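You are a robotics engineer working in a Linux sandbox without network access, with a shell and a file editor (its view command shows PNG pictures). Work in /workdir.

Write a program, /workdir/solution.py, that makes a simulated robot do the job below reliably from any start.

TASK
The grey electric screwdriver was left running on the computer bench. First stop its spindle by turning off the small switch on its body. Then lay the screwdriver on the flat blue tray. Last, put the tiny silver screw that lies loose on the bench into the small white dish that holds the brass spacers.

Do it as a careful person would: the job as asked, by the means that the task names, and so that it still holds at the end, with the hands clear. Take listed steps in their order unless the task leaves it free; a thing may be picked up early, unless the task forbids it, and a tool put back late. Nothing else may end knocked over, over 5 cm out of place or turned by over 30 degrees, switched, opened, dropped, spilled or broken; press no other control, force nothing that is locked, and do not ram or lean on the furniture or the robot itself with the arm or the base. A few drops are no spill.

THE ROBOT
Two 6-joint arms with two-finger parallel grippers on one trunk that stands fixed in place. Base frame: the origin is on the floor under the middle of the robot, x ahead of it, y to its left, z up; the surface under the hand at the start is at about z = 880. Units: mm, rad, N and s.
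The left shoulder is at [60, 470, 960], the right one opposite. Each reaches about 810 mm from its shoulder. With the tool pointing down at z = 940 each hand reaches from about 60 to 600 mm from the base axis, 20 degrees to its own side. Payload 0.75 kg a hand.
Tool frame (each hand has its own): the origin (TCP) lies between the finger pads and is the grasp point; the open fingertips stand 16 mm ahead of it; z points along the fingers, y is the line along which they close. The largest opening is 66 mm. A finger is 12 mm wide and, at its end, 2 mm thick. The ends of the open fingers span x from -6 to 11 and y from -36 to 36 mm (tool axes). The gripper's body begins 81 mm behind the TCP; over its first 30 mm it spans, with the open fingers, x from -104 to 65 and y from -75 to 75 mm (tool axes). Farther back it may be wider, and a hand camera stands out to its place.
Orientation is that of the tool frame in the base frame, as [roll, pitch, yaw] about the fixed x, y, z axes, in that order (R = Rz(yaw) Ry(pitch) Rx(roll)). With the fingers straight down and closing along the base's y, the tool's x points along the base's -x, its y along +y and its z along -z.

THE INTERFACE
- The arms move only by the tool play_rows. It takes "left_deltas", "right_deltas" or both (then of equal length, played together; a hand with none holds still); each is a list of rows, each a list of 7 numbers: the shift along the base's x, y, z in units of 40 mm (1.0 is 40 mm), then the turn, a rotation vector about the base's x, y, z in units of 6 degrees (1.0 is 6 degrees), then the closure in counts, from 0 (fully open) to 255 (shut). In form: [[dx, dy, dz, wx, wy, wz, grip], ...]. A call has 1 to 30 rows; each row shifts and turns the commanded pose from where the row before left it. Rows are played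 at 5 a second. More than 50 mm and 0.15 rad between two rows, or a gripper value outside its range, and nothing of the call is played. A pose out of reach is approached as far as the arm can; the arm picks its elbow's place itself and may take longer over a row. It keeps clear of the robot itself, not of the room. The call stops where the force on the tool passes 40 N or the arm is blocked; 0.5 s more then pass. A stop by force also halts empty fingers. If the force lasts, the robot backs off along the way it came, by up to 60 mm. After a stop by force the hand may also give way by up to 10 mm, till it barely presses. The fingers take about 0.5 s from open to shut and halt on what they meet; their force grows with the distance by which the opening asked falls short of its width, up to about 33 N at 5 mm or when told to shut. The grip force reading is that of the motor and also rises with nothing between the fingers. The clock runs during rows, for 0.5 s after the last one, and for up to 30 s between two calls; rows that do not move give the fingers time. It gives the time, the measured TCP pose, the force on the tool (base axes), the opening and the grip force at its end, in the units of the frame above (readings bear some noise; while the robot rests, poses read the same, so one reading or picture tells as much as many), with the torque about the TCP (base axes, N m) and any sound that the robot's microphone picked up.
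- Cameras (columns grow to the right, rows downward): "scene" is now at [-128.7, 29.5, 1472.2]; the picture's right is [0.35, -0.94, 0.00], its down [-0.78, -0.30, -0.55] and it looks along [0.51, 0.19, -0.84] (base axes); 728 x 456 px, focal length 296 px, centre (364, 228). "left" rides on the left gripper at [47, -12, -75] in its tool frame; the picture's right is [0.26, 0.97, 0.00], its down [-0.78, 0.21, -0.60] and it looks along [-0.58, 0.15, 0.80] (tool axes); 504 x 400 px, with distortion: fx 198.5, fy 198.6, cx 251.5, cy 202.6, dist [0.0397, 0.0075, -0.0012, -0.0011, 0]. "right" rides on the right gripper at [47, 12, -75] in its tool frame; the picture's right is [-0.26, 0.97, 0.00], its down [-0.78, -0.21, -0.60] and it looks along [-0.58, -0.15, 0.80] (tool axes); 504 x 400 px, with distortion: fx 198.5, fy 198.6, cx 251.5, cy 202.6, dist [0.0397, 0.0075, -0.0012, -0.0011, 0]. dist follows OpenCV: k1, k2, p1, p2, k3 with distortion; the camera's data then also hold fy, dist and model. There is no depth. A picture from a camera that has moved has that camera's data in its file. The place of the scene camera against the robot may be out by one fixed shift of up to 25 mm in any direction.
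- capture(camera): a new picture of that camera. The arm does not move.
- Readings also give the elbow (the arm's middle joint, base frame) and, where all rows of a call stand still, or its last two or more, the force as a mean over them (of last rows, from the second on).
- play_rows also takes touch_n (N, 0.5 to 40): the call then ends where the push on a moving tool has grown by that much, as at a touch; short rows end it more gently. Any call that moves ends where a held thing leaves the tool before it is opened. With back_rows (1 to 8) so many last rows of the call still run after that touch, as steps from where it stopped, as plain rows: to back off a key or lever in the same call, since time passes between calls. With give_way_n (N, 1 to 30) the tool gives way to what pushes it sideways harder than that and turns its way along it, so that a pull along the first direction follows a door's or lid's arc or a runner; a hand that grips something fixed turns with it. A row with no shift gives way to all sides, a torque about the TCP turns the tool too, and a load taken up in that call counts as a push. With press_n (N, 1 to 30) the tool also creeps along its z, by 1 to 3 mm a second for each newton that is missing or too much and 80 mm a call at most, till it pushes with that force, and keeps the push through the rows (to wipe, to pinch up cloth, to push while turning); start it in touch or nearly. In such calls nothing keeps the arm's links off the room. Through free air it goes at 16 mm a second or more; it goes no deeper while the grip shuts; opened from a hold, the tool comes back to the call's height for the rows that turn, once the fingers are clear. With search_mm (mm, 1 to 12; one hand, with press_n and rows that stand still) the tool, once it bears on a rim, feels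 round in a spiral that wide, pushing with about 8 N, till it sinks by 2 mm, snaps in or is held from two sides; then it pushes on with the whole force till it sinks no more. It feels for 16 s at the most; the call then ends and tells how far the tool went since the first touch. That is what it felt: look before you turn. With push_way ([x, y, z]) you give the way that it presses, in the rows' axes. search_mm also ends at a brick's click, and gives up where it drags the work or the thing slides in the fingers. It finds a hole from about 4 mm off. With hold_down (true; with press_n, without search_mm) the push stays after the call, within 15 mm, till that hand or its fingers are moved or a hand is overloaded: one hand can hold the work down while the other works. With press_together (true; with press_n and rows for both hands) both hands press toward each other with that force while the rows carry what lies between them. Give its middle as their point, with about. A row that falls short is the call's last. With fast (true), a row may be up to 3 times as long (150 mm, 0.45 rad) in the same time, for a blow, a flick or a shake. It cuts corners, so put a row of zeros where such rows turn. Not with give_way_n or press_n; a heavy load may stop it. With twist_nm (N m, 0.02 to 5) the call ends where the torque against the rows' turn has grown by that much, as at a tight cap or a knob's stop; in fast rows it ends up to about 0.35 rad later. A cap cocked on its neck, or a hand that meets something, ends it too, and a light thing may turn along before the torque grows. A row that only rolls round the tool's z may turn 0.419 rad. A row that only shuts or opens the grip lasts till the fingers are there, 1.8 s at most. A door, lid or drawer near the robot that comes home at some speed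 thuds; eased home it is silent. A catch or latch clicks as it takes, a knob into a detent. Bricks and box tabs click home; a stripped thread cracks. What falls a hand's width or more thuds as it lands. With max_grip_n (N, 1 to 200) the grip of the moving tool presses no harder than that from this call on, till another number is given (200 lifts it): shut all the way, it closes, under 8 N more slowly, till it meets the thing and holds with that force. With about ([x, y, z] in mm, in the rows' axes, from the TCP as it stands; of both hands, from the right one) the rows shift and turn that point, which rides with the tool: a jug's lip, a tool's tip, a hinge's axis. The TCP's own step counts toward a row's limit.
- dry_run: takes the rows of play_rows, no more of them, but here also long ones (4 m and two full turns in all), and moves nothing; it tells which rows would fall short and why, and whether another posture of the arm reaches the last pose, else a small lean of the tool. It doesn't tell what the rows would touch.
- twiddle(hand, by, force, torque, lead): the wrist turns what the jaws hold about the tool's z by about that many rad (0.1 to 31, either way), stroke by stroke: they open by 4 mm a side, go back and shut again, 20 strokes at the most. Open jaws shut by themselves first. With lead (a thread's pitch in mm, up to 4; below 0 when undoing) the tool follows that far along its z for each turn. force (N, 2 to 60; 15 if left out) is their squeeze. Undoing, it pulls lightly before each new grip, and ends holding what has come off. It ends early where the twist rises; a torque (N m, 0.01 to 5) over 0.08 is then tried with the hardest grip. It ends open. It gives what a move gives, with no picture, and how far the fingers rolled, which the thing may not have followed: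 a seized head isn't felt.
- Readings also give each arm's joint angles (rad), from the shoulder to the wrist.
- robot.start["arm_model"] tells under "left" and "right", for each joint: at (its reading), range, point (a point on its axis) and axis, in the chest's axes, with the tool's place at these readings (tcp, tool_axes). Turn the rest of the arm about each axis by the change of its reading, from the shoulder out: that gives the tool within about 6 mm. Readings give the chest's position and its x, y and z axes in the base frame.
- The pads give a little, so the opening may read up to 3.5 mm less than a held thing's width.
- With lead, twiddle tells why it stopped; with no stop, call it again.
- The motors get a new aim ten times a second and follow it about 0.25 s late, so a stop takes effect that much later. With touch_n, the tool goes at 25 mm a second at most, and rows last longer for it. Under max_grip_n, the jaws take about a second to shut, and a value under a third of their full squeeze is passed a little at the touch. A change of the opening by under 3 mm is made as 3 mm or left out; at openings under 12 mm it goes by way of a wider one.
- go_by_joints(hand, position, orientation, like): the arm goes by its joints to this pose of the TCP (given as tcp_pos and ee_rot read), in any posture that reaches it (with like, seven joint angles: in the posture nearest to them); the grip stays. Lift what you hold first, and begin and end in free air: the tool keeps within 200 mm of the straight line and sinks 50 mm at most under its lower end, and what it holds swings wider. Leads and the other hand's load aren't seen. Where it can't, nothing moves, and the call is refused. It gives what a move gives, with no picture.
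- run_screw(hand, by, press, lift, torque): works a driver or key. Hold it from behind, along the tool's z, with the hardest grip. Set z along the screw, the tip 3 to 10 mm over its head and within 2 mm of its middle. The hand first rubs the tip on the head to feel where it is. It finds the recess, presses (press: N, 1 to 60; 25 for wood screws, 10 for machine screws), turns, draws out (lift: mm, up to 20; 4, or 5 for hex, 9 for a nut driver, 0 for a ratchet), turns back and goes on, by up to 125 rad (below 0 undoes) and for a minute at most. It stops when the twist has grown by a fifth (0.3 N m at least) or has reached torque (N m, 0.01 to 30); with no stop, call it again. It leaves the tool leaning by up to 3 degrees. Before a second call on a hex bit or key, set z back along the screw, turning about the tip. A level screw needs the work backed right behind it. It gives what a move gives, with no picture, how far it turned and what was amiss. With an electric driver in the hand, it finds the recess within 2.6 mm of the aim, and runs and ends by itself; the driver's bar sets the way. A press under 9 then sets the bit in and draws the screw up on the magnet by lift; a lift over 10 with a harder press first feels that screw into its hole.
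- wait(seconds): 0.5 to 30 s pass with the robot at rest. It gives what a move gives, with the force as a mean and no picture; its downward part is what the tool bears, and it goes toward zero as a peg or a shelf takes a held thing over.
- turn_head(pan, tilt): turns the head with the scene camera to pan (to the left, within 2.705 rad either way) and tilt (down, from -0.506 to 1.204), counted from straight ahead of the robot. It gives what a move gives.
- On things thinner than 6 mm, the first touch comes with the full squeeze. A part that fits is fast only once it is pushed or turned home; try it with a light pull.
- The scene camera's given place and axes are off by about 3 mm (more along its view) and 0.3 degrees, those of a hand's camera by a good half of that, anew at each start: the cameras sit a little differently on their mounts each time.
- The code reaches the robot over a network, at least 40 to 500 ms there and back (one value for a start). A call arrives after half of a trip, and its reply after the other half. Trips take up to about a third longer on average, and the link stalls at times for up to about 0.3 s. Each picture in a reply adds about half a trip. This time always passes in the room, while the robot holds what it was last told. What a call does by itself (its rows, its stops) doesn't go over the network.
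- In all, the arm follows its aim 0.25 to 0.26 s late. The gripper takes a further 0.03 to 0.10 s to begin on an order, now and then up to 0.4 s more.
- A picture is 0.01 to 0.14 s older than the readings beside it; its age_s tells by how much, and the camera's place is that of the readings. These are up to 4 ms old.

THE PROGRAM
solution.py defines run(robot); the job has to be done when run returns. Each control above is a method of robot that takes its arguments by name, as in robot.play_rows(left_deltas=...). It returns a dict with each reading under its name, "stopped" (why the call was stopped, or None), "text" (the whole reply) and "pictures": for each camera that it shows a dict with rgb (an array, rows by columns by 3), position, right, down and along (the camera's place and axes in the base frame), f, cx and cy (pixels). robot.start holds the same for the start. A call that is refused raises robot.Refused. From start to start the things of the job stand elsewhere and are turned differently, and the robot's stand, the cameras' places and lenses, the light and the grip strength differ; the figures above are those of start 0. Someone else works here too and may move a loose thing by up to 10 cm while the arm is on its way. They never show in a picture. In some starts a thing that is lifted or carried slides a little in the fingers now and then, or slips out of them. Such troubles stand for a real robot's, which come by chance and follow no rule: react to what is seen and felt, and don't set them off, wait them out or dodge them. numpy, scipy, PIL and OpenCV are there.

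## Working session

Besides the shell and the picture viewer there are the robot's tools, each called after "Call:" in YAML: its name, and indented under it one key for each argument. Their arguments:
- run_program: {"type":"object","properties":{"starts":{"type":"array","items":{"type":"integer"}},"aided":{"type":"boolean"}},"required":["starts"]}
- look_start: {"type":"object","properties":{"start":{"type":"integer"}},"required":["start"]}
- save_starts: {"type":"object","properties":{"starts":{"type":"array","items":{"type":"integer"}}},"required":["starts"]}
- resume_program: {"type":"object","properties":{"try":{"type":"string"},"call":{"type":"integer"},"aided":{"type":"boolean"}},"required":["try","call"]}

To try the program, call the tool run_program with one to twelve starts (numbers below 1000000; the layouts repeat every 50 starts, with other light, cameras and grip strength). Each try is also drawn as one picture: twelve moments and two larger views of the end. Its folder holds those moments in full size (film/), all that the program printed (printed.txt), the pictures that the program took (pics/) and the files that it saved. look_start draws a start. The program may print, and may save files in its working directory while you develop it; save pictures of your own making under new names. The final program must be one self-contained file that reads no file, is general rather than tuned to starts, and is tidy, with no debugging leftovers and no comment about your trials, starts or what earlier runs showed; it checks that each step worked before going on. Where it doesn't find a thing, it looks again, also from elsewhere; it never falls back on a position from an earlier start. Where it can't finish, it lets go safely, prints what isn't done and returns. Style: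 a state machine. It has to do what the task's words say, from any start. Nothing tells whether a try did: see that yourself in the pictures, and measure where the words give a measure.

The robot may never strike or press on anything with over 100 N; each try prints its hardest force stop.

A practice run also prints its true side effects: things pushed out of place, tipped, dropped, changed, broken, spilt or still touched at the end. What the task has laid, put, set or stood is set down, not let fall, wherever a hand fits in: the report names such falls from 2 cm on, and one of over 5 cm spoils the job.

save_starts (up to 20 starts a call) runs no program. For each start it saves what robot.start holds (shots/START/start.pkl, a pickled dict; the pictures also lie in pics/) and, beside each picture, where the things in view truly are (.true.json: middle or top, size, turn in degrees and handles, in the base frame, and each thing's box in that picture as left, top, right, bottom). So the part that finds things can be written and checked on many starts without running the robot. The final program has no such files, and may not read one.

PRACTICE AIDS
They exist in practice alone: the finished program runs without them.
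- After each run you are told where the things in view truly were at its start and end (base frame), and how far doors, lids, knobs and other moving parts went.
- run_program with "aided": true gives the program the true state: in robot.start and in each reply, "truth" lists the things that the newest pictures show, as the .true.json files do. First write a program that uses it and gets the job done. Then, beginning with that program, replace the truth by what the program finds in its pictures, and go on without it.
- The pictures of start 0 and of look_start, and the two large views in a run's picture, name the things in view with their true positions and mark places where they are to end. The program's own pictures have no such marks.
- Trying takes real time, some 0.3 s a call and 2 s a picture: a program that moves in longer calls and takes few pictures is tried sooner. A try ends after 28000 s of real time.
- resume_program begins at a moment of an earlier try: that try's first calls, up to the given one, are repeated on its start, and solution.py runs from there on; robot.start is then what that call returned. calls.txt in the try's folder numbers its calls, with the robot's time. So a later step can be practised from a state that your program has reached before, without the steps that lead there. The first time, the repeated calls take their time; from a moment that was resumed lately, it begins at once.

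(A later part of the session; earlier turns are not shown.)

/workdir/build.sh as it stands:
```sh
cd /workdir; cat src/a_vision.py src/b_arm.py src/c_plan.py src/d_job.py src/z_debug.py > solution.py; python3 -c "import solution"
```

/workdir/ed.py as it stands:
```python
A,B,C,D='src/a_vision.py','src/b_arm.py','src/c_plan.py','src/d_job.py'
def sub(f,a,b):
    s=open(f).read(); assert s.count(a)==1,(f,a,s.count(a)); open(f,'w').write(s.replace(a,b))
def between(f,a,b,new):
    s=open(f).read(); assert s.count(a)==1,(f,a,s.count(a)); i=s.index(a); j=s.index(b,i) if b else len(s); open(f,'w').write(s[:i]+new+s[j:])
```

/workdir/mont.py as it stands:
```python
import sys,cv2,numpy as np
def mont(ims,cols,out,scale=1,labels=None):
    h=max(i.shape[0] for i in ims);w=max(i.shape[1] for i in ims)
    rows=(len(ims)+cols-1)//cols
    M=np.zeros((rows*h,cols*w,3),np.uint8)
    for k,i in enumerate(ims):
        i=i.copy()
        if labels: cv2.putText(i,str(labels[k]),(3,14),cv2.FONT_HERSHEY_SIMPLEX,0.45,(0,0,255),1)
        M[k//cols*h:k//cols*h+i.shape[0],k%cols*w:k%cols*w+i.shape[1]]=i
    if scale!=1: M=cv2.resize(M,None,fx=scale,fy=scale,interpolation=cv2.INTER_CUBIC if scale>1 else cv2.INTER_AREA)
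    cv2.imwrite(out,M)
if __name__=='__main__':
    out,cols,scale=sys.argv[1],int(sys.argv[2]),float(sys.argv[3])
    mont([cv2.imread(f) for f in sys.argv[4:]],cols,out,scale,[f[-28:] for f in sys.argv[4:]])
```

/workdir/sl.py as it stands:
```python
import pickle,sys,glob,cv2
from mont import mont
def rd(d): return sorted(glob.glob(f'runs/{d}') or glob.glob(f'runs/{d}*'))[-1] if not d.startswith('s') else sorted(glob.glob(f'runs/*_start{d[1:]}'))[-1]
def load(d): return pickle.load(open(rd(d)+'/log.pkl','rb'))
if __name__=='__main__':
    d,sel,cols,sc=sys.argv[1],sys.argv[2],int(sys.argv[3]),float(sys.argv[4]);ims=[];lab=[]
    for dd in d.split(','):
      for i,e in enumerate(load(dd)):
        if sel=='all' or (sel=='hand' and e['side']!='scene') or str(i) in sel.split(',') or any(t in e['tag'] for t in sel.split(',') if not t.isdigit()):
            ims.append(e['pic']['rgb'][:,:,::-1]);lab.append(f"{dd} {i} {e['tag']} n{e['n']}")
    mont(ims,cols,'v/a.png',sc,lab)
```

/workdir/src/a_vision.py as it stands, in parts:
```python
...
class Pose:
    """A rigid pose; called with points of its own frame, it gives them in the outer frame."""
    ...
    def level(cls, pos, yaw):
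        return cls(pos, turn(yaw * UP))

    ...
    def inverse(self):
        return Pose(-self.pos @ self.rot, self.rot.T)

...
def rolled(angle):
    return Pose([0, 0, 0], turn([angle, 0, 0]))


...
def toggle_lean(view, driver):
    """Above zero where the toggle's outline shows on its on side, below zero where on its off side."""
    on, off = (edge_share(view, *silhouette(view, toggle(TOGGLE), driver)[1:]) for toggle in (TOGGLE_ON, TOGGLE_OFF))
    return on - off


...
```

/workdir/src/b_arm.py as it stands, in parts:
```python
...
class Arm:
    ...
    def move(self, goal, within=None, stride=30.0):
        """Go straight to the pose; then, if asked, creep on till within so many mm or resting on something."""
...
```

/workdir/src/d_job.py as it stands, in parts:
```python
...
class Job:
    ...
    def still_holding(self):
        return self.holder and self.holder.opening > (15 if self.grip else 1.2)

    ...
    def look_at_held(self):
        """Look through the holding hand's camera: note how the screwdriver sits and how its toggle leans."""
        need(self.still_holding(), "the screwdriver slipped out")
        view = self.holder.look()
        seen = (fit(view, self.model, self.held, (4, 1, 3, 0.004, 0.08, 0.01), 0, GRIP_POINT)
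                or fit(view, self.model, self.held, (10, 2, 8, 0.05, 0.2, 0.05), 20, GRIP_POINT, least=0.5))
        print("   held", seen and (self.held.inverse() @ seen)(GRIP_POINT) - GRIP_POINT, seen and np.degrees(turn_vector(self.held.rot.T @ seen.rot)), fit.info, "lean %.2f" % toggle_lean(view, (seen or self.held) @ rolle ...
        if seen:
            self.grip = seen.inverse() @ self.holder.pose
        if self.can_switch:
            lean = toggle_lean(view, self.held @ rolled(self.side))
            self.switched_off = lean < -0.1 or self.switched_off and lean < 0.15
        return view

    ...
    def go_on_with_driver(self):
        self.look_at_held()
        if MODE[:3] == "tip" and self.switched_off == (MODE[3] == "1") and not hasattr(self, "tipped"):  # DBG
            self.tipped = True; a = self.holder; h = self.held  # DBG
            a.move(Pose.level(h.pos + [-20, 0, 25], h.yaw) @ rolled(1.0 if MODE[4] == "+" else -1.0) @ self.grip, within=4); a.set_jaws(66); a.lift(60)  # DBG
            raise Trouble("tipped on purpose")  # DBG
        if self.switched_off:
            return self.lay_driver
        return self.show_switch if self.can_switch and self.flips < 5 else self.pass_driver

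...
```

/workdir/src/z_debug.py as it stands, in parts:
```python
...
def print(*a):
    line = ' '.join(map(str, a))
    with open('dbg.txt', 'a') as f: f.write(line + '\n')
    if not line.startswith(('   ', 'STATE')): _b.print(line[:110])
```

Call:
run_program:
  starts: [0,2,11,14,1]

```text
start 0: the program ran to its end; ended at 201 s after 197 calls; force stops 0; side effects: none; picture: runs/019_start0/film.png
truly, at the start (base frame, mm): electric screwdriver middle [394.0, 202.0, 893.0], turned -91.0 degrees; repair tray middle [390.0, -27.0, 887.0], turned 8.0 degrees; hex screw middle [237.0, 354.0, 884.0], turned 92.0 degrees; parts dish middle [320.0, 200.0, 887.0], turned 80.0 degrees; brass board spacer middle [331.0, 229.0, 887.0], turned 156.0 degrees; patch cable middle [330.0, 480.0, 883.0]; brass board spacer middle [307.0, 213.0, 887.0], turned 133.0 degrees; laptop service hatch middle [390.0, -342.0, 912.0], turned to -0.0 degrees (shut 0.0, open 110.0); laptop base middle [398.0, -380.0, 895.0], turned -90.0 degrees; brass board spacer middle [332.0, 191.0, 887.0], turned 110.0 degrees; brass board spacer middle [309.0, 173.0, 887.0], turned 87.0 degrees; network plug middle [477.0, 420.0, 886.0], turned -90.0 degrees; cable lug middle [550.0, 370.0, 887.0], turned 90.0 degrees; network plug middle [477.0, 540.0, 886.0], turned -90.0 degrees; crimping press lever middle [621.0, 230.0, 1087.0], turned to -0.0 degrees (shut 0.0, open 50.0); audio lead middle [318.0, -764.0, 883.0]
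truly, at the end (base frame, mm): electric screwdriver middle [382.0, -19.0, 897.0], turned -8.0 degrees; repair tray middle [392.0, -23.0, 887.0], turned 7.0 degrees; hex screw middle [315.0, 187.0, 888.0], turned 47.0 degrees; parts dish middle [321.0, 199.0, 887.0], turned 80.0 degrees; laptop service hatch middle [390.0, -342.0, 912.0], turned to -0.0 degrees (shut 0.0, open 110.0); laptop base middle [398.0, -380.0, 895.0], turned -90.0 degrees; patch cable middle [330.0, 480.0, 883.0]; network plug middle [477.0, 420.0, 886.0], turned -90.0 degrees; brass board spacer middle [333.0, 229.0, 887.0], turned 156.0 degrees; brass board spacer middle [308.0, 212.0, 887.0], turned 133.0 degrees; network plug middle [477.0, 540.0, 886.0], turned -90.0 degrees; brass board spacer middle [333.0, 191.0, 887.0], turned 110.0 degrees; brass board spacer middle [310.0, 172.0, 887.0], turned 87.0 degrees; cable lug middle [550.0, 370.0, 887.0], turned 90.0 degrees; crimping press lever middle [621.0, 230.0, 1087.0], turned to -0.0 degrees (shut 0.0, open 50.0); hard disk middle [300.0, 780.0, 965.0], turned -90.0 degrees
truly, parts that move: laptop service hatch turns from 0 (shut) to 110 (open) degrees: -0 at the start, -0 to -0 on the way, -0 at the end; crimping press lever turns from 0 (shut) to 50 (open) degrees: -0 at the start, -0 to -0 on the way, -0 at the end; cable tester power switch turns from -28 (shut) to 28 (open) degrees: -28 at the start, -28 to -28 on the way, -28 at the end; electric screwdriver switch turns from -28 (shut) to 28 (open) degrees: 28 at the start, 28 to 28 on the way, 28 at the end; air duster switch turns from -28 (shut) to 28 (open) degrees: -28 at the start, -28 to -28 on the way, -28 at the end
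MODE tip0+
Trouble: tipped on purpose
Done: the screwdriver is off and on the tray, the screw is in the dish.
calls 197 pics 31 clock 201.2

start 2: the program ran to its end; ended at 223 s after 209 calls; force stops 0; side effects: spacer dish was pushed out of place; picture: runs/019_start2/film.png
truly, at the start (base frame, mm): electric screwdriver switch middle [432.0, 101.0, 912.0], turned to 28.0 degrees (shut -28.0, open 28.0); electric screwdriver middle [439.0, 163.0, 893.0], turned 86.0 degrees; repair tray middle [314.0, -121.0, 887.0], turned 7.0 degrees; hex screw middle [279.0, 326.0, 884.0], turned -70.0 degrees; parts dish middle [287.0, 96.0, 887.0], turned -39.0 degrees; patch cable middle [330.0, 430.0, 883.0]; laptop service hatch middle [390.0, -392.0, 912.0], turned to -0.0 degrees (shut 0.0, open 110.0); laptop base middle [398.0, -430.0, 895.0], turned -90.0 degrees; network plug middle [477.0, 370.0, 886.0], turned -90.0 degrees; brass board spacer middle [305.0, 101.0, 887.0], turned 14.0 degrees; cable lug middle [550.0, 320.0, 887.0], turned 90.0 degrees; network plug middle [477.0, 490.0, 886.0], turned -90.0 degrees; crimping press lever middle [621.0, 180.0, 1087.0], turned to -0.0 degrees (shut 0.0, open 50.0); brass board spacer middle [307.0, 71.0, 887.0], turned 37.0 degrees; cable tester power switch middle [634.0, 387.0, 923.0], turned to -28.0 degrees (shut -28.0, open 28.0); crimping press middle [618.0, 180.0, 945.0], turned -90.0 degrees
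truly, at the end (base frame, mm): electric screwdriver switch middle [237.0, -76.0, 894.0], turned to 28.0 degrees (shut -28.0, open 28.0); electric screwdriver middle [301.0, -88.0, 897.0], turned 6.0 degrees; repair tray middle [312.0, -114.0, 887.0], turned 6.0 degrees; hex screw middle [194.0, 113.0, 888.0], turned -134.0 degrees; parts dish middle [224.0, 111.0, 887.0], turned -27.0 degrees; laptop service hatch middle [390.0, -392.0, 912.0], turned to -0.0 degrees (shut 0.0, open 110.0); patch cable middle [330.0, 430.0, 883.0]; laptop base middle [398.0, -430.0, 895.0], turned -90.0 degrees; network plug middle [477.0, 370.0, 886.0], turned -90.0 degrees; network plug middle [477.0, 490.0, 886.0], turned -90.0 degrees; hard disk middle [300.0, 730.0, 965.0], turned -90.0 degrees; hard disk middle [375.0, 730.0, 965.0], turned -90.0 degrees; cable lug middle [550.0, 320.0, 887.0], turned 90.0 degrees; brass board spacer middle [233.0, 128.0, 887.0], turned -24.0 degrees; brass board spacer middle [267.0, 112.0, 887.0], turned 28.0 degrees; disk rack middle [338.0, 730.0, 911.0], turned -90.0 degrees
truly, parts that move: electric screwdriver switch turns from -28 (shut) to 28 (open) degrees: 28 at the start, 22.1 to 28 on the way, 28 at the end; laptop service hatch turns from 0 (shut) to 110 (open) degrees: -0 at the start, -0 to -0 on the way, -0 at the end; crimping press lever turns from 0 (shut) to 50 (open) degrees: -0 at the start, -0 to -0 on the way, -0 at the end; cable tester power switch turns from -28 (shut) to 28 (open) degrees: -28 at the start, -28 to -28 on the way, -28 at the end
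MODE tip0-
Trouble: tipped on purpose
Trouble: the switch is not in sight
Done: the screwdriver is off and on the tray, the screw is in the dish.
calls 209 pics 34 clock 223.1

start 11: the program ran to its end; ended at 241 s after 247 calls; force stops 0; side effects: none; picture: runs/019_start11/film.png
truly, at the start (base frame, mm): electric screwdriver switch middle [505.0, 343.0, 912.0], turned to 28.0 degrees (shut -28.0, open 28.0); electric screwdriver middle [483.0, 284.0, 893.0], turned -107.0 degrees; repair tray middle [423.0, -70.0, 887.0], turned -169.0 degrees; hex screw middle [361.0, 367.0, 884.0], turned -96.0 degrees; parts dish middle [363.0, 243.0, 887.0], turned -149.0 degrees; brass board spacer middle [333.0, 232.0, 887.0], turned -73.0 degrees; brass board spacer middle [362.0, 257.0, 887.0], turned -119.0 degrees; brass board spacer middle [362.0, 225.0, 887.0], turned -96.0 degrees; brass board spacer middle [391.0, 252.0, 887.0], turned -142.0 degrees; laptop service hatch middle [440.0, -342.0, 912.0], turned to -0.0 degrees (shut 0.0, open 110.0); patch cable middle [380.0, 480.0, 883.0]; laptop base middle [448.0, -380.0, 895.0], turned -90.0 degrees; network plug middle [527.0, 420.0, 886.0], turned -90.0 degrees; crimping press lever middle [671.0, 230.0, 1087.0], turned to -0.0 degrees (shut 0.0, open 50.0); cable lug middle [600.0, 370.0, 887.0], turned 90.0 degrees; audio lead middle [368.0, -764.0, 883.0]
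truly, at the end (base frame, mm): electric screwdriver middle [415.0, -64.0, 897.0], turned -5.0 degrees; repair tray middle [424.0, -71.0, 887.0], turned -169.0 degrees; hex screw middle [370.0, 242.0, 888.0], turned -86.0 degrees; parts dish middle [361.0, 245.0, 887.0], turned -147.0 degrees; patch cable middle [380.0, 480.0, 883.0]; laptop service hatch middle [440.0, -342.0, 912.0], turned to -0.0 degrees (shut 0.0, open 110.0); laptop base middle [448.0, -380.0, 895.0], turned -90.0 degrees; brass board spacer middle [361.0, 259.0, 887.0], turned -117.0 degrees; brass board spacer middle [332.0, 234.0, 887.0], turned -71.0 degrees; brass board spacer middle [390.0, 254.0, 887.0], turned -140.0 degrees; brass board spacer middle [361.0, 226.0, 887.0], turned -95.0 degrees; network plug middle [527.0, 420.0, 886.0], turned -90.0 degrees; network plug middle [527.0, 540.0, 886.0], turned -90.0 degrees; hard disk middle [350.0, 780.0, 965.0], turned -90.0 degrees; cable lug middle [600.0, 370.0, 887.0], turned 90.0 degrees; hard disk middle [425.0, 780.0, 965.0], turned -90.0 degrees
truly, parts that move: electric screwdriver switch turns from -28 (shut) to 28 (open) degrees: 28 at the start, -28 to 28 on the way, -28 at the end; laptop service hatch turns from 0 (shut) to 110 (open) degrees: -0 at the start, -0 to -0 on the way, -0 at the end; crimping press lever turns from 0 (shut) to 50 (open) degrees: -0 at the start, -0 to -0 on the way, -0 at the end; cable tester power switch turns from -28 (shut) to 28 (open) degrees: -28 at the start, -28 to -28 on the way, -28 at the end; air duster switch turns from -28 (shut) to 28 (open) degrees: -28 at the start, -28 to -28 on the way, -28 at the end
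MODE tip1+
Trouble: tipped on purpose
Done: the screwdriver is off and on the tray, the screw is in the dish.
calls 247 pics 38 clock 240.8

start 14: the program ran to its end; ended at 233 s after 245 calls; force stops 0; side effects: none; picture: runs/019_start14/film.png
truly, at the start (base frame, mm): electric screwdriver switch middle [430.0, 320.0, 912.0], turned to 28.0 degrees (shut -28.0, open 28.0); electric screwdriver middle [428.0, 258.0, 893.0], turned -89.0 degrees; repair tray middle [411.0, -22.0, 887.0], turned 0.0 degrees; hex screw middle [293.0, 318.0, 884.0], turned -83.0 degrees; parts dish middle [325.0, 205.0, 887.0], turned -114.0 degrees; brass board spacer middle [343.0, 229.0, 887.0], turned -107.0 degrees; brass board spacer middle [316.0, 216.0, 887.0], turned -84.0 degrees; laptop service hatch middle [440.0, -342.0, 912.0], turned to -0.0 degrees (shut 0.0, open 110.0); brass board spacer middle [335.0, 189.0, 887.0], turned -62.0 degrees; brass board spacer middle [306.0, 179.0, 887.0], turned -39.0 degrees; laptop base middle [448.0, -380.0, 895.0], turned -90.0 degrees; patch cable middle [380.0, 480.0, 883.0]; network plug middle [527.0, 420.0, 886.0], turned -90.0 degrees; crimping press lever middle [671.0, 230.0, 1087.0], turned to -0.0 degrees (shut 0.0, open 50.0); audio lead middle [368.0, -764.0, 883.0]; cable lug middle [600.0, 370.0, 887.0], turned 90.0 degrees
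truly, at the end (base frame, mm): electric screwdriver middle [398.0, 1.0, 897.0], turned 1.0 degrees; repair tray middle [406.0, -15.0, 887.0], turned 1.0 degrees; hex screw middle [337.0, 217.0, 888.0], turned -155.0 degrees; parts dish middle [324.0, 208.0, 887.0], turned -114.0 degrees; laptop service hatch middle [440.0, -342.0, 912.0], turned to -0.0 degrees (shut 0.0, open 110.0); patch cable middle [380.0, 480.0, 883.0]; laptop base middle [448.0, -380.0, 895.0], turned -90.0 degrees; brass board spacer middle [342.0, 232.0, 887.0], turned -107.0 degrees; brass board spacer middle [315.0, 219.0, 887.0], turned -85.0 degrees; brass board spacer middle [334.0, 193.0, 887.0], turned -61.0 degrees; brass board spacer middle [305.0, 183.0, 887.0], turned -38.0 degrees; network plug middle [527.0, 420.0, 886.0], turned -90.0 degrees; network plug middle [527.0, 540.0, 886.0], turned -90.0 degrees; hard disk middle [350.0, 780.0, 965.0], turned -90.0 degrees; cable lug middle [600.0, 370.0, 887.0], turned 90.0 degrees; hard disk middle [425.0, 780.0, 965.0], turned -90.0 degrees
truly, parts that move: electric screwdriver switch turns from -28 (shut) to 28 (open) degrees: 28 at the start, -28 to 28 on the way, -28 at the end; laptop service hatch turns from 0 (shut) to 110 (open) degrees: -0 at the start, -0 to -0 on the way, -0 at the end; crimping press lever turns from 0 (shut) to 50 (open) degrees: -0 at the start, -0 to -0 on the way, -0 at the end; cable tester power switch turns from -28 (shut) to 28 (open) degrees: -28 at the start, -28 to -28 on the way, -28 at the end; air duster switch turns from -28 (shut) to 28 (open) degrees: -28 at the start, -28 to -28 on the way, -28 at the end
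MODE tip1-
Trouble: the screwdriver has moved
Trouble: tipped on purpose
Done: the screwdriver is off and on the tray, the screw is in the dish.
calls 245 pics 41 clock 232.7

start 1: the program ran to its end; ended at 245 s after 224 calls; force stops 0; side effects: none; picture: runs/019_start1/film.png
truly, at the start (base frame, mm): electric screwdriver switch middle [359.0, 51.0, 912.0], turned to 28.0 degrees (shut -28.0, open 28.0); electric screwdriver middle [376.0, 111.0, 893.0], turned 77.0 degrees; repair tray middle [282.0, -156.0, 887.0], turned 84.0 degrees; hex screw middle [309.0, 273.0, 884.0], turned -61.0 degrees; parts dish middle [244.0, 152.0, 887.0], turned 143.0 degrees; laptop service hatch middle [390.0, -442.0, 912.0], turned to -0.0 degrees (shut 0.0, open 110.0); patch cable middle [330.0, 380.0, 883.0]; network plug middle [477.0, 320.0, 886.0], turned -90.0 degrees; laptop base middle [398.0, -480.0, 895.0], turned -90.0 degrees; network plug middle [477.0, 440.0, 886.0], turned -90.0 degrees; cable lug middle [550.0, 270.0, 887.0], turned 90.0 degrees; crimping press lever middle [621.0, 130.0, 1087.0], turned to -0.0 degrees (shut 0.0, open 50.0); cable tester power switch middle [634.0, 337.0, 923.0], turned to -28.0 degrees (shut -28.0, open 28.0); crimping press middle [618.0, 130.0, 945.0], turned -90.0 degrees; cable tester middle [668.0, 380.0, 904.0], turned -90.0 degrees; hard disk middle [375.0, 680.0, 965.0], turned -90.0 degrees
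truly, at the end (base frame, mm): electric screwdriver middle [250.0, -135.0, 897.0], turned -96.0 degrees; repair tray middle [282.0, -156.0, 887.0], turned 84.0 degrees; hex screw middle [241.0, 135.0, 887.0], turned -141.0 degrees; parts dish middle [241.0, 151.0, 887.0], turned 143.0 degrees; laptop service hatch middle [390.0, -442.0, 912.0], turned to -0.0 degrees (shut 0.0, open 110.0); patch cable middle [330.0, 380.0, 883.0]; laptop base middle [398.0, -480.0, 895.0], turned -90.0 degrees; hard disk middle [300.0, 680.0, 965.0], turned -90.0 degrees; network plug middle [477.0, 440.0, 886.0], turned -90.0 degrees; hard disk middle [375.0, 680.0, 965.0], turned -90.0 degrees; network plug middle [477.0, 320.0, 886.0], turned -90.0 degrees; disk rack middle [338.0, 680.0, 911.0], turned -90.0 degrees; brass board spacer middle [221.0, 176.0, 887.0], turned -142.0 degrees; brass board spacer middle [255.0, 158.0, 887.0], turned 173.0 degrees; brass board spacer middle [224.0, 146.0, 887.0], turned -164.0 degrees; brass board spacer middle [261.0, 129.0, 887.0], turned 150.0 degrees
truly, parts that move: electric screwdriver switch turns from -28 (shut) to 28 (open) degrees: 28 at the start, -28 to 28 on the way, -28 at the end; laptop service hatch turns from 0 (shut) to 110 (open) degrees: -0 at the start, -0 to -0 on the way, -0 at the end; crimping press lever turns from 0 (shut) to 50 (open) degrees: -0 at the start, -0 to -0 on the way, -0 at the end; cable tester power switch turns from -28 (shut) to 28 (open) degrees: -28 at the start, -28 to -28 on the way, -28 at the end
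Done: the screwdriver is off and on the tray, the screw is in the dish.
calls 224 pics 35 clock 244.0
```

```bash
cd /workdir && for s in 0 2; do sed -n '/tipped/,/STATE seek/p' runs/019_start$s/dbg.txt | cut -c1-190; echo; done; for s in 11 14; do sed -n '/tipped/,/STATE seek/p' runs/019_start$s/dbg.txt | grep -E "identify|held"; done; grep -h there runs/019*/dbg.txt;  python3 - <<'EOF'
from sl import load
for d in ('019_start0','019_start2'):
  for i,e in enumerate(load(d)[:22]): print(i,e['tag'].replace('/run',''),e['side'][0],end=' | ')
  print()
EOF
```

```text
Trouble: tipped on purpose
STATE recover 35.6
STATE go_on_with_driver 36.5
   held None None 0.19 lean -0.15
STATE lay_driver 36.5
   lay 1.5 [373.2   1.7 897. ] -172 9
   held None None 0.0 lean 0.00
   tray [-4.  -7.1  1.9] 0.97
   down 3.4/3 3.4/5 3.5/4 3.7/6 3.7/8 [0.7 0.2 3.8] 2.1
STATE survey 64.6
STATE take_driver 73.1
   pick left 1.1 (-0.0, array([-0.2, -0. ])) 0.0
   identify -1.5707963267948966 0.74+0.31 0.83+0.00 0.88+0.65 0.71+0.29 0.85+0.66 0.83+0.00
   unmoved True 0.71
   fit [-0.5  5.2  1.5] 4 0.89
   fit [0.2 1.6 0.5] 4 0.88
   grip 25.3 [-19.9   0.7   8.2] [10.1 -9.2  0. ] 879
STATE go_on_with_driver 103.2
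   held [-1.2  1.1  4.5] [0.  0.9 0. ] 0.7 lean 0.04
STATE lay_driver 103.2
   lay 1.2 [381.6 -13.7 897. ] -7 9
   held [-0.1 -0.6 -1. ] [-0.   1.2  0.2] 0.76 lean 0.05
   tray [ -5.3 -13.5   1.6] 0.81
   down 6.3/1 6.0/2 3.3/0 3.1/3 3.0/6 [ 0.2 -0.1  3. ] -0.5
STATE survey 133.8
STATE seek_screw 139.5

Trouble: tipped on purpose
STATE recover 32.5
STATE go_on_with_driver 33.3
   held None None 0.0 lean 0.00
STATE show_switch 33.3
   show 0.2 [420. 180. 933.] 60
   held None None 0.07 lean -0.09
STATE flip_switch 44.6
   air 0.13 None
Trouble: the switch is not in sight
STATE recover 46.0
STATE go_on_with_driver 51.0
   held None None 0.07 lean -0.11
STATE lay_driver 51.0
   lay 4.4 [289.7 -90.4 897. ] 172 17
   held None None 0.0 lean 0.00
   tray [-0.2 -0.8 -2.9] 0.91
   down 8.2/2 8.3/4 8.2/5 8.2/6 8.3/8 [ 0.2 -0.4  8.4] -0.1
STATE survey 87.3
STATE take_driver 96.3
   pick left 3.8 (-0.0, array([-0.2, -0. ])) 0.0
   identify -1.5707963267948966 0.79+0.21 0.86+0.07 0.85+0.38 0.78+0.19 0.87+0.00 0.86+0.29
   unmoved True 0.77
   fit [-1.5 -3.4  1.1] 1 0.9
   fit [ 0.5  2.  -2.6] 2 0.86
   grip 25.6 [-21.3   0.9   8.8] [14.1 13.5  0. ] 876
STATE go_on_with_driver 121.6
   held [-0.9  1.9 -2.3] [-0.  -4.1  0.3] 0.6 lean -0.28
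STATE lay_driver 121.6
   lay 3.7 [300.4 -85.6 897. ] 7 17
   held [ 0.1 -1.1  1. ] [-3.   0.4 -0.4] 0.54 lean -0.24
   tray [ 2.1 -5.3 -3.2] 0.9
   down -1.8/13 -1.9/14 -1.9/14 -1.9/15 -1.9/16 [ 0.9 -0.3 -1.8] 9.5
STATE survey 153.3
STATE seek_screw 159.3

   held None None 0.06 lean 0.04
   held None None 0.0 lean -0.00
   identify 0.0 0.93+1.00 0.80+0.13 0.80+0.00 0.77+0.28 0.81+0.78 0.80+0.40
   held [-0.1  0.1  1.7] [-0.   0.2  0.4] 0.77 lean -0.70
   held [ 0.1 -0.7 -3. ] [-0.1 -1.7 -0.7] 0.74 lean -0.58
   held None None 0.06 lean -0.10
   held None None 0.0 lean 0.00
   identify 0.0 0.98+1.00 0.88+0.00 0.87+0.05 0.80+0.21 0.88+0.07 0.88+0.16
   held [-0.2 -0.3  1.9] [-0.  -0.4  0. ] 0.8 lean -0.62
   held [ 0.1  0.4 -0.3] [-0.1 -0.  -0.1] 0.98 lean -0.72
   there 0.8151260504201681
   there 0.7394957983193278
   there 0.8487394957983193
   there 0.865546218487395
   there 0.8907563025210085
0 survey s | 1 take_driver l | 2 take_driver s | 3 take_driver l | 4 take_driver l | 5 look_at_held/go_on_with_driver l | 6 look_at_held/go_on_with_driver l | 7 glance/lay_driver s | 8 look_at_held/lay_driver l | 9 survey s | 10 take_driver l | 11 take_driver s | 12 take_driver l | 13 take_driver l | 14 look_at_held/go_on_with_driver l | 15 glance/lay_driver s | 16 look_at_held/lay_driver l | 17 survey s | 18 seek_screw l | 19 take_screw l | 20 take_screw l | 21 take_screw l | 
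0 survey s | 1 take_driver l | 2 take_driver s | 3 take_driver l | 4 take_driver l | 5 look_at_held/go_on_with_driver l | 6 look_at_held/go_on_with_driver l | 7 look_at_held/show_switch l | 8 flip_switch r | 9 look_at_held/go_on_with_driver l | 10 glance/lay_driver s | 11 look_at_held/lay_driver l | 12 survey s | 13 take_driver l | 14 take_driver s | 15 take_driver l | 16 take_driver l | 17 look_at_held/go_on_with_driver l | 18 glance/lay_driver s | 19 look_at_held/lay_driver l | 20 survey s | 21 seek_screw l | 
```

```bash
cd /workdir && python3 - <<'EOF'
from ed import *
sub(D,'''        if seen:
            self.grip = seen.inverse() @ self.holder.pose
        if self.can_switch:
            lean = toggle_lean(view, self.held @ rolled(self.side))
            self.switched_off = lean < -0.1 or self.switched_off and lean < 0.15
''','''        if seen:
            self.grip = seen.inverse() @ self.holder.pose
            lean = 0 if self.side else toggle_lean(view, seen)
            self.switched_off = lean < (0.3 if self.switched_off else -0.35)
''')
sub(D,"return self.holder and self.holder.opening > (15 if self.grip else 1.2)","return self.holder and (20 < self.holder.opening < 33 if self.grip else 1.2 < self.holder.opening < 9)")
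sub(D,"a.move(Pose.level(h.pos + [-20, 0, 25], h.yaw) @ rolled(1.0 if","a.move(Pose.level([430, 215, h.pos[2] + 20], h.yaw) @ rolled(1.0 if")
EOF
sh build.sh; python3 -c "import solution"
```

```text
(no output)
```

Call:
run_program:
  starts: [0,2,16,18]

```text
start 0: the program ran to its end; ended at 221 s after 203 calls; force stops 0; side effects: none; picture: runs/020_start0/film.png
truly, at the start (base frame, mm): electric screwdriver middle [394.0, 202.0, 893.0], turned -91.0 degrees; repair tray middle [390.0, -27.0, 887.0], turned 8.0 degrees; hex screw middle [237.0, 354.0, 884.0], turned 92.0 degrees; parts dish middle [320.0, 200.0, 887.0], turned 80.0 degrees; brass board spacer middle [331.0, 229.0, 887.0], turned 156.0 degrees; patch cable middle [330.0, 480.0, 883.0]; brass board spacer middle [307.0, 213.0, 887.0], turned 133.0 degrees; laptop service hatch middle [390.0, -342.0, 912.0], turned to -0.0 degrees (shut 0.0, open 110.0); laptop base middle [398.0, -380.0, 895.0], turned -90.0 degrees; brass board spacer middle [332.0, 191.0, 887.0], turned 110.0 degrees; brass board spacer middle [309.0, 173.0, 887.0], turned 87.0 degrees; network plug middle [477.0, 420.0, 886.0], turned -90.0 degrees; cable lug middle [550.0, 370.0, 887.0], turned 90.0 degrees; network plug middle [477.0, 540.0, 886.0], turned -90.0 degrees; crimping press lever middle [621.0, 230.0, 1087.0], turned to -0.0 degrees (shut 0.0, open 50.0); audio lead middle [318.0, -764.0, 883.0]
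truly, at the end (base frame, mm): electric screwdriver switch middle [430.0, 27.0, 894.0], turned to -27.9 degrees (shut -28.0, open 28.0); electric screwdriver middle [371.0, 1.0, 897.0], turned -173.0 degrees; repair tray middle [390.0, -27.0, 887.0], turned 8.0 degrees; hex screw middle [309.0, 191.0, 888.0], turned 48.0 degrees; parts dish middle [316.0, 201.0, 887.0], turned 80.0 degrees; laptop service hatch middle [390.0, -342.0, 912.0], turned to -0.0 degrees (shut 0.0, open 110.0); laptop base middle [398.0, -380.0, 895.0], turned -90.0 degrees; patch cable middle [330.0, 480.0, 883.0]; network plug middle [477.0, 420.0, 886.0], turned -90.0 degrees; brass board spacer middle [328.0, 231.0, 887.0], turned 156.0 degrees; brass board spacer middle [304.0, 214.0, 887.0], turned 133.0 degrees; network plug middle [477.0, 540.0, 886.0], turned -90.0 degrees; brass board spacer middle [328.0, 193.0, 887.0], turned 110.0 degrees; brass board spacer middle [306.0, 174.0, 887.0], turned 87.0 degrees; cable lug middle [550.0, 370.0, 887.0], turned 90.0 degrees; crimping press lever middle [621.0, 230.0, 1087.0], turned to -0.0 degrees (shut 0.0, open 50.0)
truly, parts that move: laptop service hatch turns from 0 (shut) to 110 (open) degrees: -0 at the start, -0 to -0 on the way, -0 at the end; crimping press lever turns from 0 (shut) to 50 (open) degrees: -0 at the start, -0 to -0 on the way, -0 at the end; cable tester power switch turns from -28 (shut) to 28 (open) degrees: -28 at the start, -28 to -28 on the way, -28 at the end; electric screwdriver switch turns from -28 (shut) to 28 (open) degrees: 28 at the start, -28 to 28 on the way, -27.9 at the end
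MODE tip0+
Trouble: the screwdriver has moved
Trouble: tipped on purpose
Done: the screwdriver is off and on the tray, the screw is in the dish.
calls 203 pics 38 clock 220.3

start 2: the program ran to its end; ended at 234 s after 221 calls; force stops 0; side effects: none; picture: runs/020_start2/film.png
truly, at the start (base frame, mm): electric screwdriver switch middle [432.0, 101.0, 912.0], turned to 28.0 degrees (shut -28.0, open 28.0); electric screwdriver middle [439.0, 163.0, 893.0], turned 86.0 degrees; repair tray middle [314.0, -121.0, 887.0], turned 7.0 degrees; hex screw middle [279.0, 326.0, 884.0], turned -70.0 degrees; parts dish middle [287.0, 96.0, 887.0], turned -39.0 degrees; patch cable middle [330.0, 430.0, 883.0]; laptop service hatch middle [390.0, -392.0, 912.0], turned to -0.0 degrees (shut 0.0, open 110.0); laptop base middle [398.0, -430.0, 895.0], turned -90.0 degrees; network plug middle [477.0, 370.0, 886.0], turned -90.0 degrees; brass board spacer middle [305.0, 101.0, 887.0], turned 14.0 degrees; cable lug middle [550.0, 320.0, 887.0], turned 90.0 degrees; network plug middle [477.0, 490.0, 886.0], turned -90.0 degrees; crimping press lever middle [621.0, 180.0, 1087.0], turned to -0.0 degrees (shut 0.0, open 50.0); brass board spacer middle [307.0, 71.0, 887.0], turned 37.0 degrees; cable tester power switch middle [634.0, 387.0, 923.0], turned to -28.0 degrees (shut -28.0, open 28.0); crimping press middle [618.0, 180.0, 945.0], turned -90.0 degrees
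truly, at the end (base frame, mm): electric screwdriver switch middle [349.0, -73.0, 916.0], turned to -28.0 degrees (shut -28.0, open 28.0); electric screwdriver middle [287.0, -84.0, 897.0], turned -173.0 degrees; repair tray middle [314.0, -116.0, 887.0], turned 7.0 degrees; hex screw middle [286.0, 115.0, 888.0], turned -143.0 degrees; parts dish middle [288.0, 96.0, 887.0], turned -40.0 degrees; laptop service hatch middle [390.0, -392.0, 912.0], turned to -0.0 degrees (shut 0.0, open 110.0); laptop base middle [398.0, -430.0, 895.0], turned -90.0 degrees; patch cable middle [330.0, 430.0, 883.0]; network plug middle [477.0, 370.0, 886.0], turned -90.0 degrees; network plug middle [477.0, 490.0, 886.0], turned -90.0 degrees; hard disk middle [300.0, 730.0, 965.0], turned -90.0 degrees; hard disk middle [375.0, 730.0, 965.0], turned -90.0 degrees; cable lug middle [550.0, 320.0, 887.0], turned 90.0 degrees; brass board spacer middle [270.0, 119.0, 887.0], turned -33.0 degrees; disk rack middle [338.0, 730.0, 911.0], turned -90.0 degrees; crimping press lever middle [621.0, 180.0, 1087.0], turned to -0.0 degrees (shut 0.0, open 50.0)
truly, parts that move: electric screwdriver switch turns from -28 (shut) to 28 (open) degrees: 28 at the start, -28 to 28 on the way, -28 at the end; laptop service hatch turns from 0 (shut) to 110 (open) degrees: -0 at the start, -0 to -0 on the way, -0 at the end; crimping press lever turns from 0 (shut) to 50 (open) degrees: -0 at the start, -0 to -0 on the way, -0 at the end; cable tester power switch turns from -28 (shut) to 28 (open) degrees: -28 at the start, -28 to -28 on the way, -28 at the end
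MODE tip0-
Trouble: tipped on purpose
Trouble: the screwdriver has moved
Done: the screwdriver is off and on the tray, the screw is in the dish.
calls 221 pics 38 clock 233.3

start 16: the program ran to its end; ended at 280 s after 276 calls; force stops 0; side effects: none; picture: runs/020_start16/film.png
truly, at the start (base frame, mm): electric screwdriver switch middle [400.0, 106.0, 912.0], turned to 28.0 degrees (shut -28.0, open 28.0); electric screwdriver middle [414.0, 167.0, 893.0], turned 80.0 degrees; repair tray middle [409.0, -120.0, 887.0], turned -171.0 degrees; hex screw middle [353.0, 210.0, 884.0], turned 75.0 degrees; parts dish middle [247.0, 213.0, 887.0], turned -141.0 degrees; patch cable middle [330.0, 430.0, 883.0]; network plug middle [477.0, 370.0, 886.0], turned -90.0 degrees; network plug middle [477.0, 490.0, 886.0], turned -90.0 degrees; brass board spacer middle [274.0, 226.0, 887.0], turned -134.0 degrees; cable lug middle [550.0, 320.0, 887.0], turned 90.0 degrees; crimping press lever middle [621.0, 180.0, 1087.0], turned to -0.0 degrees (shut 0.0, open 50.0); cable tester power switch middle [634.0, 387.0, 923.0], turned to -28.0 degrees (shut -28.0, open 28.0); cable tester middle [668.0, 430.0, 904.0], turned -90.0 degrees; air duster switch middle [664.0, -105.0, 1055.0], turned to -28.0 degrees (shut -28.0, open 28.0); crimping press middle [618.0, 180.0, 945.0], turned -90.0 degrees; hard disk middle [375.0, 730.0, 965.0], turned -90.0 degrees
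truly, at the end (base frame, mm): electric screwdriver switch middle [350.0, -147.0, 916.0], turned to -28.0 degrees (shut -28.0, open 28.0); electric screwdriver middle [405.0, -118.0, 897.0], turned 24.0 degrees; repair tray middle [407.0, -128.0, 887.0], turned -171.0 degrees; hex screw middle [261.0, 208.0, 888.0], turned 6.0 degrees; parts dish middle [247.0, 213.0, 887.0], turned -141.0 degrees; laptop service hatch middle [390.0, -392.0, 912.0], turned to -0.0 degrees (shut 0.0, open 110.0); patch cable middle [330.0, 430.0, 883.0]; laptop base middle [398.0, -430.0, 895.0], turned -90.0 degrees; brass board spacer middle [274.0, 226.0, 887.0], turned -134.0 degrees; brass board spacer middle [244.0, 227.0, 887.0], turned -111.0 degrees; network plug middle [477.0, 370.0, 886.0], turned -90.0 degrees; network plug middle [477.0, 490.0, 886.0], turned -90.0 degrees; brass board spacer middle [249.0, 194.0, 887.0], turned -88.0 degrees; brass board spacer middle [219.0, 198.0, 887.0], turned -65.0 degrees; hard disk middle [300.0, 730.0, 965.0], turned -90.0 degrees; hard disk middle [375.0, 730.0, 965.0], turned -90.0 degrees
truly, parts that move: electric screwdriver switch turns from -28 (shut) to 28 (open) degrees: 28 at the start, -28 to 28 on the way, -28 at the end; crimping press lever turns from 0 (shut) to 50 (open) degrees: -0 at the start, -0 to -0 on the way, -0 at the end; cable tester power switch turns from -28 (shut) to 28 (open) degrees: -28 at the start, -28 to -28 on the way, -28 at the end; air duster switch turns from -28 (shut) to 28 (open) degrees: -28 at the start, -28 to -28 on the way, -28 at the end; laptop service hatch turns from 0 (shut) to 110 (open) degrees: -0 at the start, -0 to -0 on the way, -0 at the end
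MODE tip0+
Trouble: tipped on purpose
Done: the screwdriver is off and on the tray, the screw is in the dish.
calls 276 pics 41 clock 280.0

start 18: the program ran to its end; ended at 259 s after 265 calls; force stops 0; side effects: none; picture: runs/020_start18/film.png
truly, at the start (base frame, mm): electric screwdriver switch middle [490.0, 195.0, 912.0], turned to 28.0 degrees (shut -28.0, open 28.0); electric screwdriver middle [452.0, 145.0, 893.0], turned -124.0 degrees; repair tray middle [440.0, -86.0, 887.0], turned -1.0 degrees; hex screw middle [294.0, 301.0, 884.0], turned -123.0 degrees; parts dish middle [292.0, 193.0, 887.0], turned -78.0 degrees; brass board spacer middle [292.0, 223.0, 887.0], turned -71.0 degrees; laptop service hatch middle [440.0, -392.0, 912.0], turned to -0.0 degrees (shut 0.0, open 110.0); brass board spacer middle [278.0, 197.0, 887.0], turned -48.0 degrees; brass board spacer middle [309.0, 186.0, 887.0], turned -25.0 degrees; laptop base middle [448.0, -430.0, 895.0], turned -90.0 degrees; brass board spacer middle [292.0, 161.0, 887.0], turned -2.0 degrees; patch cable middle [380.0, 430.0, 883.0]; network plug middle [527.0, 370.0, 886.0], turned -90.0 degrees; crimping press lever middle [671.0, 180.0, 1087.0], turned to -0.0 degrees (shut 0.0, open 50.0); cable lug middle [600.0, 320.0, 887.0], turned 90.0 degrees; network plug middle [527.0, 490.0, 886.0], turned -90.0 degrees
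truly, at the end (base frame, mm): electric screwdriver switch middle [384.0, -101.0, 916.0], turned to -28.0 degrees (shut -28.0, open 28.0); electric screwdriver middle [444.0, -83.0, 897.0], turned 14.0 degrees; repair tray middle [440.0, -86.0, 887.0], turned -1.0 degrees; hex screw middle [295.0, 207.0, 888.0], turned 171.0 degrees; parts dish middle [286.0, 197.0, 887.0], turned -78.0 degrees; patch cable middle [380.0, 430.0, 883.0]; laptop service hatch middle [440.0, -392.0, 912.0], turned to -0.0 degrees (shut 0.0, open 110.0); laptop base middle [448.0, -430.0, 895.0], turned -90.0 degrees; brass board spacer middle [285.0, 224.0, 887.0], turned -72.0 degrees; brass board spacer middle [273.0, 201.0, 887.0], turned -48.0 degrees; brass board spacer middle [303.0, 189.0, 887.0], turned -25.0 degrees; network plug middle [527.0, 370.0, 886.0], turned -90.0 degrees; network plug middle [527.0, 490.0, 886.0], turned -90.0 degrees; hard disk middle [350.0, 730.0, 965.0], turned -90.0 degrees; brass board spacer middle [288.0, 166.0, 887.0], turned -2.0 degrees; hard disk middle [425.0, 730.0, 965.0], turned -90.0 degrees
truly, parts that move: electric screwdriver switch turns from -28 (shut) to 28 (open) degrees: 28 at the start, -28 to 28 on the way, -28 at the end; laptop service hatch turns from 0 (shut) to 110 (open) degrees: -0 at the start, -0 to -0 on the way, -0 at the end; crimping press lever turns from 0 (shut) to 50 (open) degrees: -0 at the start, -0 to -0 on the way, -0 at the end; cable tester power switch turns from -28 (shut) to 28 (open) degrees: -28 at the start, -28 to -28 on the way, -28 at the end; air duster switch turns from -28 (shut) to 28 (open) degrees: -28 at the start, -28 to -28 on the way, -28 at the end
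MODE tip0-
Trouble: the left arm fell short
Done: the screwdriver is off and on the tray, the screw is in the dish.
calls 265 pics 36 clock 258.7
```

```bash
cd /workdir && for s in 0 2 16; do sed -n '/tipped/,/STATE lay/p' runs/020_start$s/dbg.txt | grep -v STATE| cut -c1-210; echo; done; grep -A12 "fell short" runs/020_start18/dbg.txt | cut -c1-150;  grep -h -E "^   held" runs/02*/dbg.txt runs/019_start1/dbg.txt | awk '{print $(NF-2), $NF}' | tr '\n' ';'
```

```text
Trouble: tipped on purpose
   pick left 0.0 (-0.0, array([ 0.3, -0. ])) 0.0
   identify 1.5707963267948966 0.81+0.32 0.99+1.00 0.89+0.25 0.78+0.38 0.88+0.17 0.87+0.00
   unmoved False 0.18
   fit [-1.7  3.3  2.8] 2 0.96
   fit [0.2 0.3 1.5] 3 0.96
   grip 25.3 [-19.4   0.2   8.1] [  6.8 -12.9   0. ] 876
   held [-1.1 -0.3  1.6] [-0.   0.2  0. ] 0.94 lean 0.17
   show 1.7 [404.  164.  972.3] 65
   held [-0.1  1.2  0.3] [-0.   1.7 -0. ] 0.65 lean 0.07
   air 0.67 (array([ 2.7, -3.3, -0. ]), array([2.1, 1.3, 4.2]))
   air 0.65 (array([-0.3, -0.1, -0. ]), array([ 0.3, -0.8,  0.8]))
   air 0.62 (array([0.5, 0.3, 0. ]), array([ 0.1, -0.8,  0.1]))
   heard click call 97
   sweep 1,0/1 2,-1/3 8,-2/7 9,-2/10 9,-2/12 15,1/9 19,1/11 25.3
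   held [ 3.6  0.3 -1.2] [-0.   1.2  0.1] 0.7 lean -0.05
   held [-2.9 -0.3  0.6] [-0.  -0.9 -0.1] 0.69 lean -0.10

Trouble: tipped on purpose
   pick left 0.0 (-0.0, array([ 0.3, -0. ])) 0.0
   identify 0.0 0.98+0.99 0.89+0.28 0.88+0.00 0.80+0.17 0.88+0.00 0.90+0.07
   unmoved True 0.86
   fit None None 0.0
Trouble: the screwdriver has moved
   pick left 0.7 (-0.0, array([ 0.1, -0. ])) 0.0
   identify 0.0 0.95+0.96 0.88+0.21 0.86+0.00 0.76+0.17 0.87+0.00 0.89+0.16
   unmoved True 0.87
   fit [-0.2  0.1  1. ] 2 0.9
   fit [ 0.3  0.3 -0.7] 1 0.82
   grip 25.6 [-19.8   1.2   7.1] [13.8 10.5  0. ] 876
   held [-0.6  2.4  1.9] [ 0.2 -0.5 -0.4] 0.56 lean 0.76
   show 0.2 [420. 180. 933.] 65
   held [0.6 0.2 1. ] [-0.   1.1  0.3] 0.84 lean 0.57
   air 0.82 (array([ -6.4, -21.7,   1.6]), array([0.5, 2. , 3.4]))
   air 0.84 (array([0.5, 4.3, 2.8]), array([-0.2, -0.4,  0.6]))
   air 0.8 (array([ 0.6, -1.2,  0.7]), array([-0.2, -0.1, -0.2]))
   heard click call 101
   sweep 0,-0/-1 3,-2/-2 8,-2/3 8,-2/8 9,-2/11 9,-1/12 10,-1/12 18,3/12 25.6
   held [-0.2 -0.5 -0.2] [ 0.  -0.2  0.1] 0.76 lean -0.53
   held [ 0.1 -0.2 -0.2] [ 0.   0.1 -0. ] 0.84 lean -0.57

Trouble: tipped on purpose
   pick left 0.0 (-0.0, array([ 0.3, -0. ])) 0.0
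   identify 0.0 0.93+0.99 0.86+0.21 0.86+0.00 0.79+0.31 0.86+0.00 0.87+0.10
   unmoved True 0.86
   fit [ 1.9 -5.2  2.8] 4 0.96
   fit [ 0.4 -1.5  1.2] 5 0.86
   grip 25.5 [-20.6   0.4   6.7] [-4.8 15.6  0. ] 872
   held [-2.1  0.5  1.2] [-0.  -0.5 -0.3] 0.66 lean 0.47
   show 0.4 [420. 180. 933.] 60
   held [ 0.  -0.2  0.7] [0.  1.2 0. ] 0.84 lean 0.40
   air 0.7 (array([ -4.4, -11.4,   8.9]), array([2.4, 2.7, 0.2]))
   air 0.8 (array([0.1, 3. , 2.1]), array([0.9, 0.8, 0.2]))
   air 0.73 (array([-0.4, -0.1, -0.9]), array([-0.1,  0. ,  0. ]))
   heard click call 93
   sweep -1,1/1 1,2/1 5,3/1 8,-1/1 8,-2/2 9,-3/3 9,-2/6 9,-3/6 9,-3/8 10,-2/10 11,-2/10 19,3/10 25.5
   held [-0.4  0.   0.5] [ 0.  -1.3  0.6] 0.83 lean -0.40
   held [-0.2 -0.   0. ] [ 0.  -0.2  0.1] 0.84 lean -0.39

Trouble: the left arm fell short
STATE recover 33.2
STATE go_on_with_driver 34.0
   held [-0.6 -0.2 -1.1] [-0.1 -0.8 -0.1] 0.83 lean 0.51
STATE show_switch 34.0
   show 0.5 [404. 180. 933.] 60
   held [-0.6  0.  -5.1] [0.  2.5 0.3] 0.93 lean 0.34
STATE flip_switch 55.3
   air 0.79 (array([3.6, 5.3, 1.8]), array([ 0.9, -3.1, -2.8]))
   air 0.83 (array([ 0. ,  0.5, -1. ]), array([ 0.5, -0.8,  0.1]))
   air 0.85 (array([-0.7,  0.2, -0.4]), array([-0.3, -0.1, -0.1]))
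   heard click call 75
   sweep -1,-1/-4 0,-0/-2 5,0/-1 8,0/1 8,0/3 9,-0/5 9,-2/4 10,-4/6 10,-5/7 11,-5/7 11,-4/9 20,-0/7 25.4
0.85 0.40;0.94 0.17;0.65 0.07;0.7 -0.05;0.69 -0.10;0.85 -0.03;0.68 0.46;0.66 0.47;0.84 0.40;0.83 -0.40;0.84 -0.39;0.61 -0.77;0.7 -0.54;0.84 0.45;0.83 0.51;0.93 0.34;0.86 -0.32;0.95 -0.33;0.82 -0.62;0.9 -0.57;0.68 0.53;0.56 0.76;0.84 0.57;0.76 -0.53;0.84 -0.57;0.74 -0.78;0.71 0.49;0.72 0.46;0.72 -0.35;0.75 -0.30;0.71 -0.68;0.81 -0.76;
```

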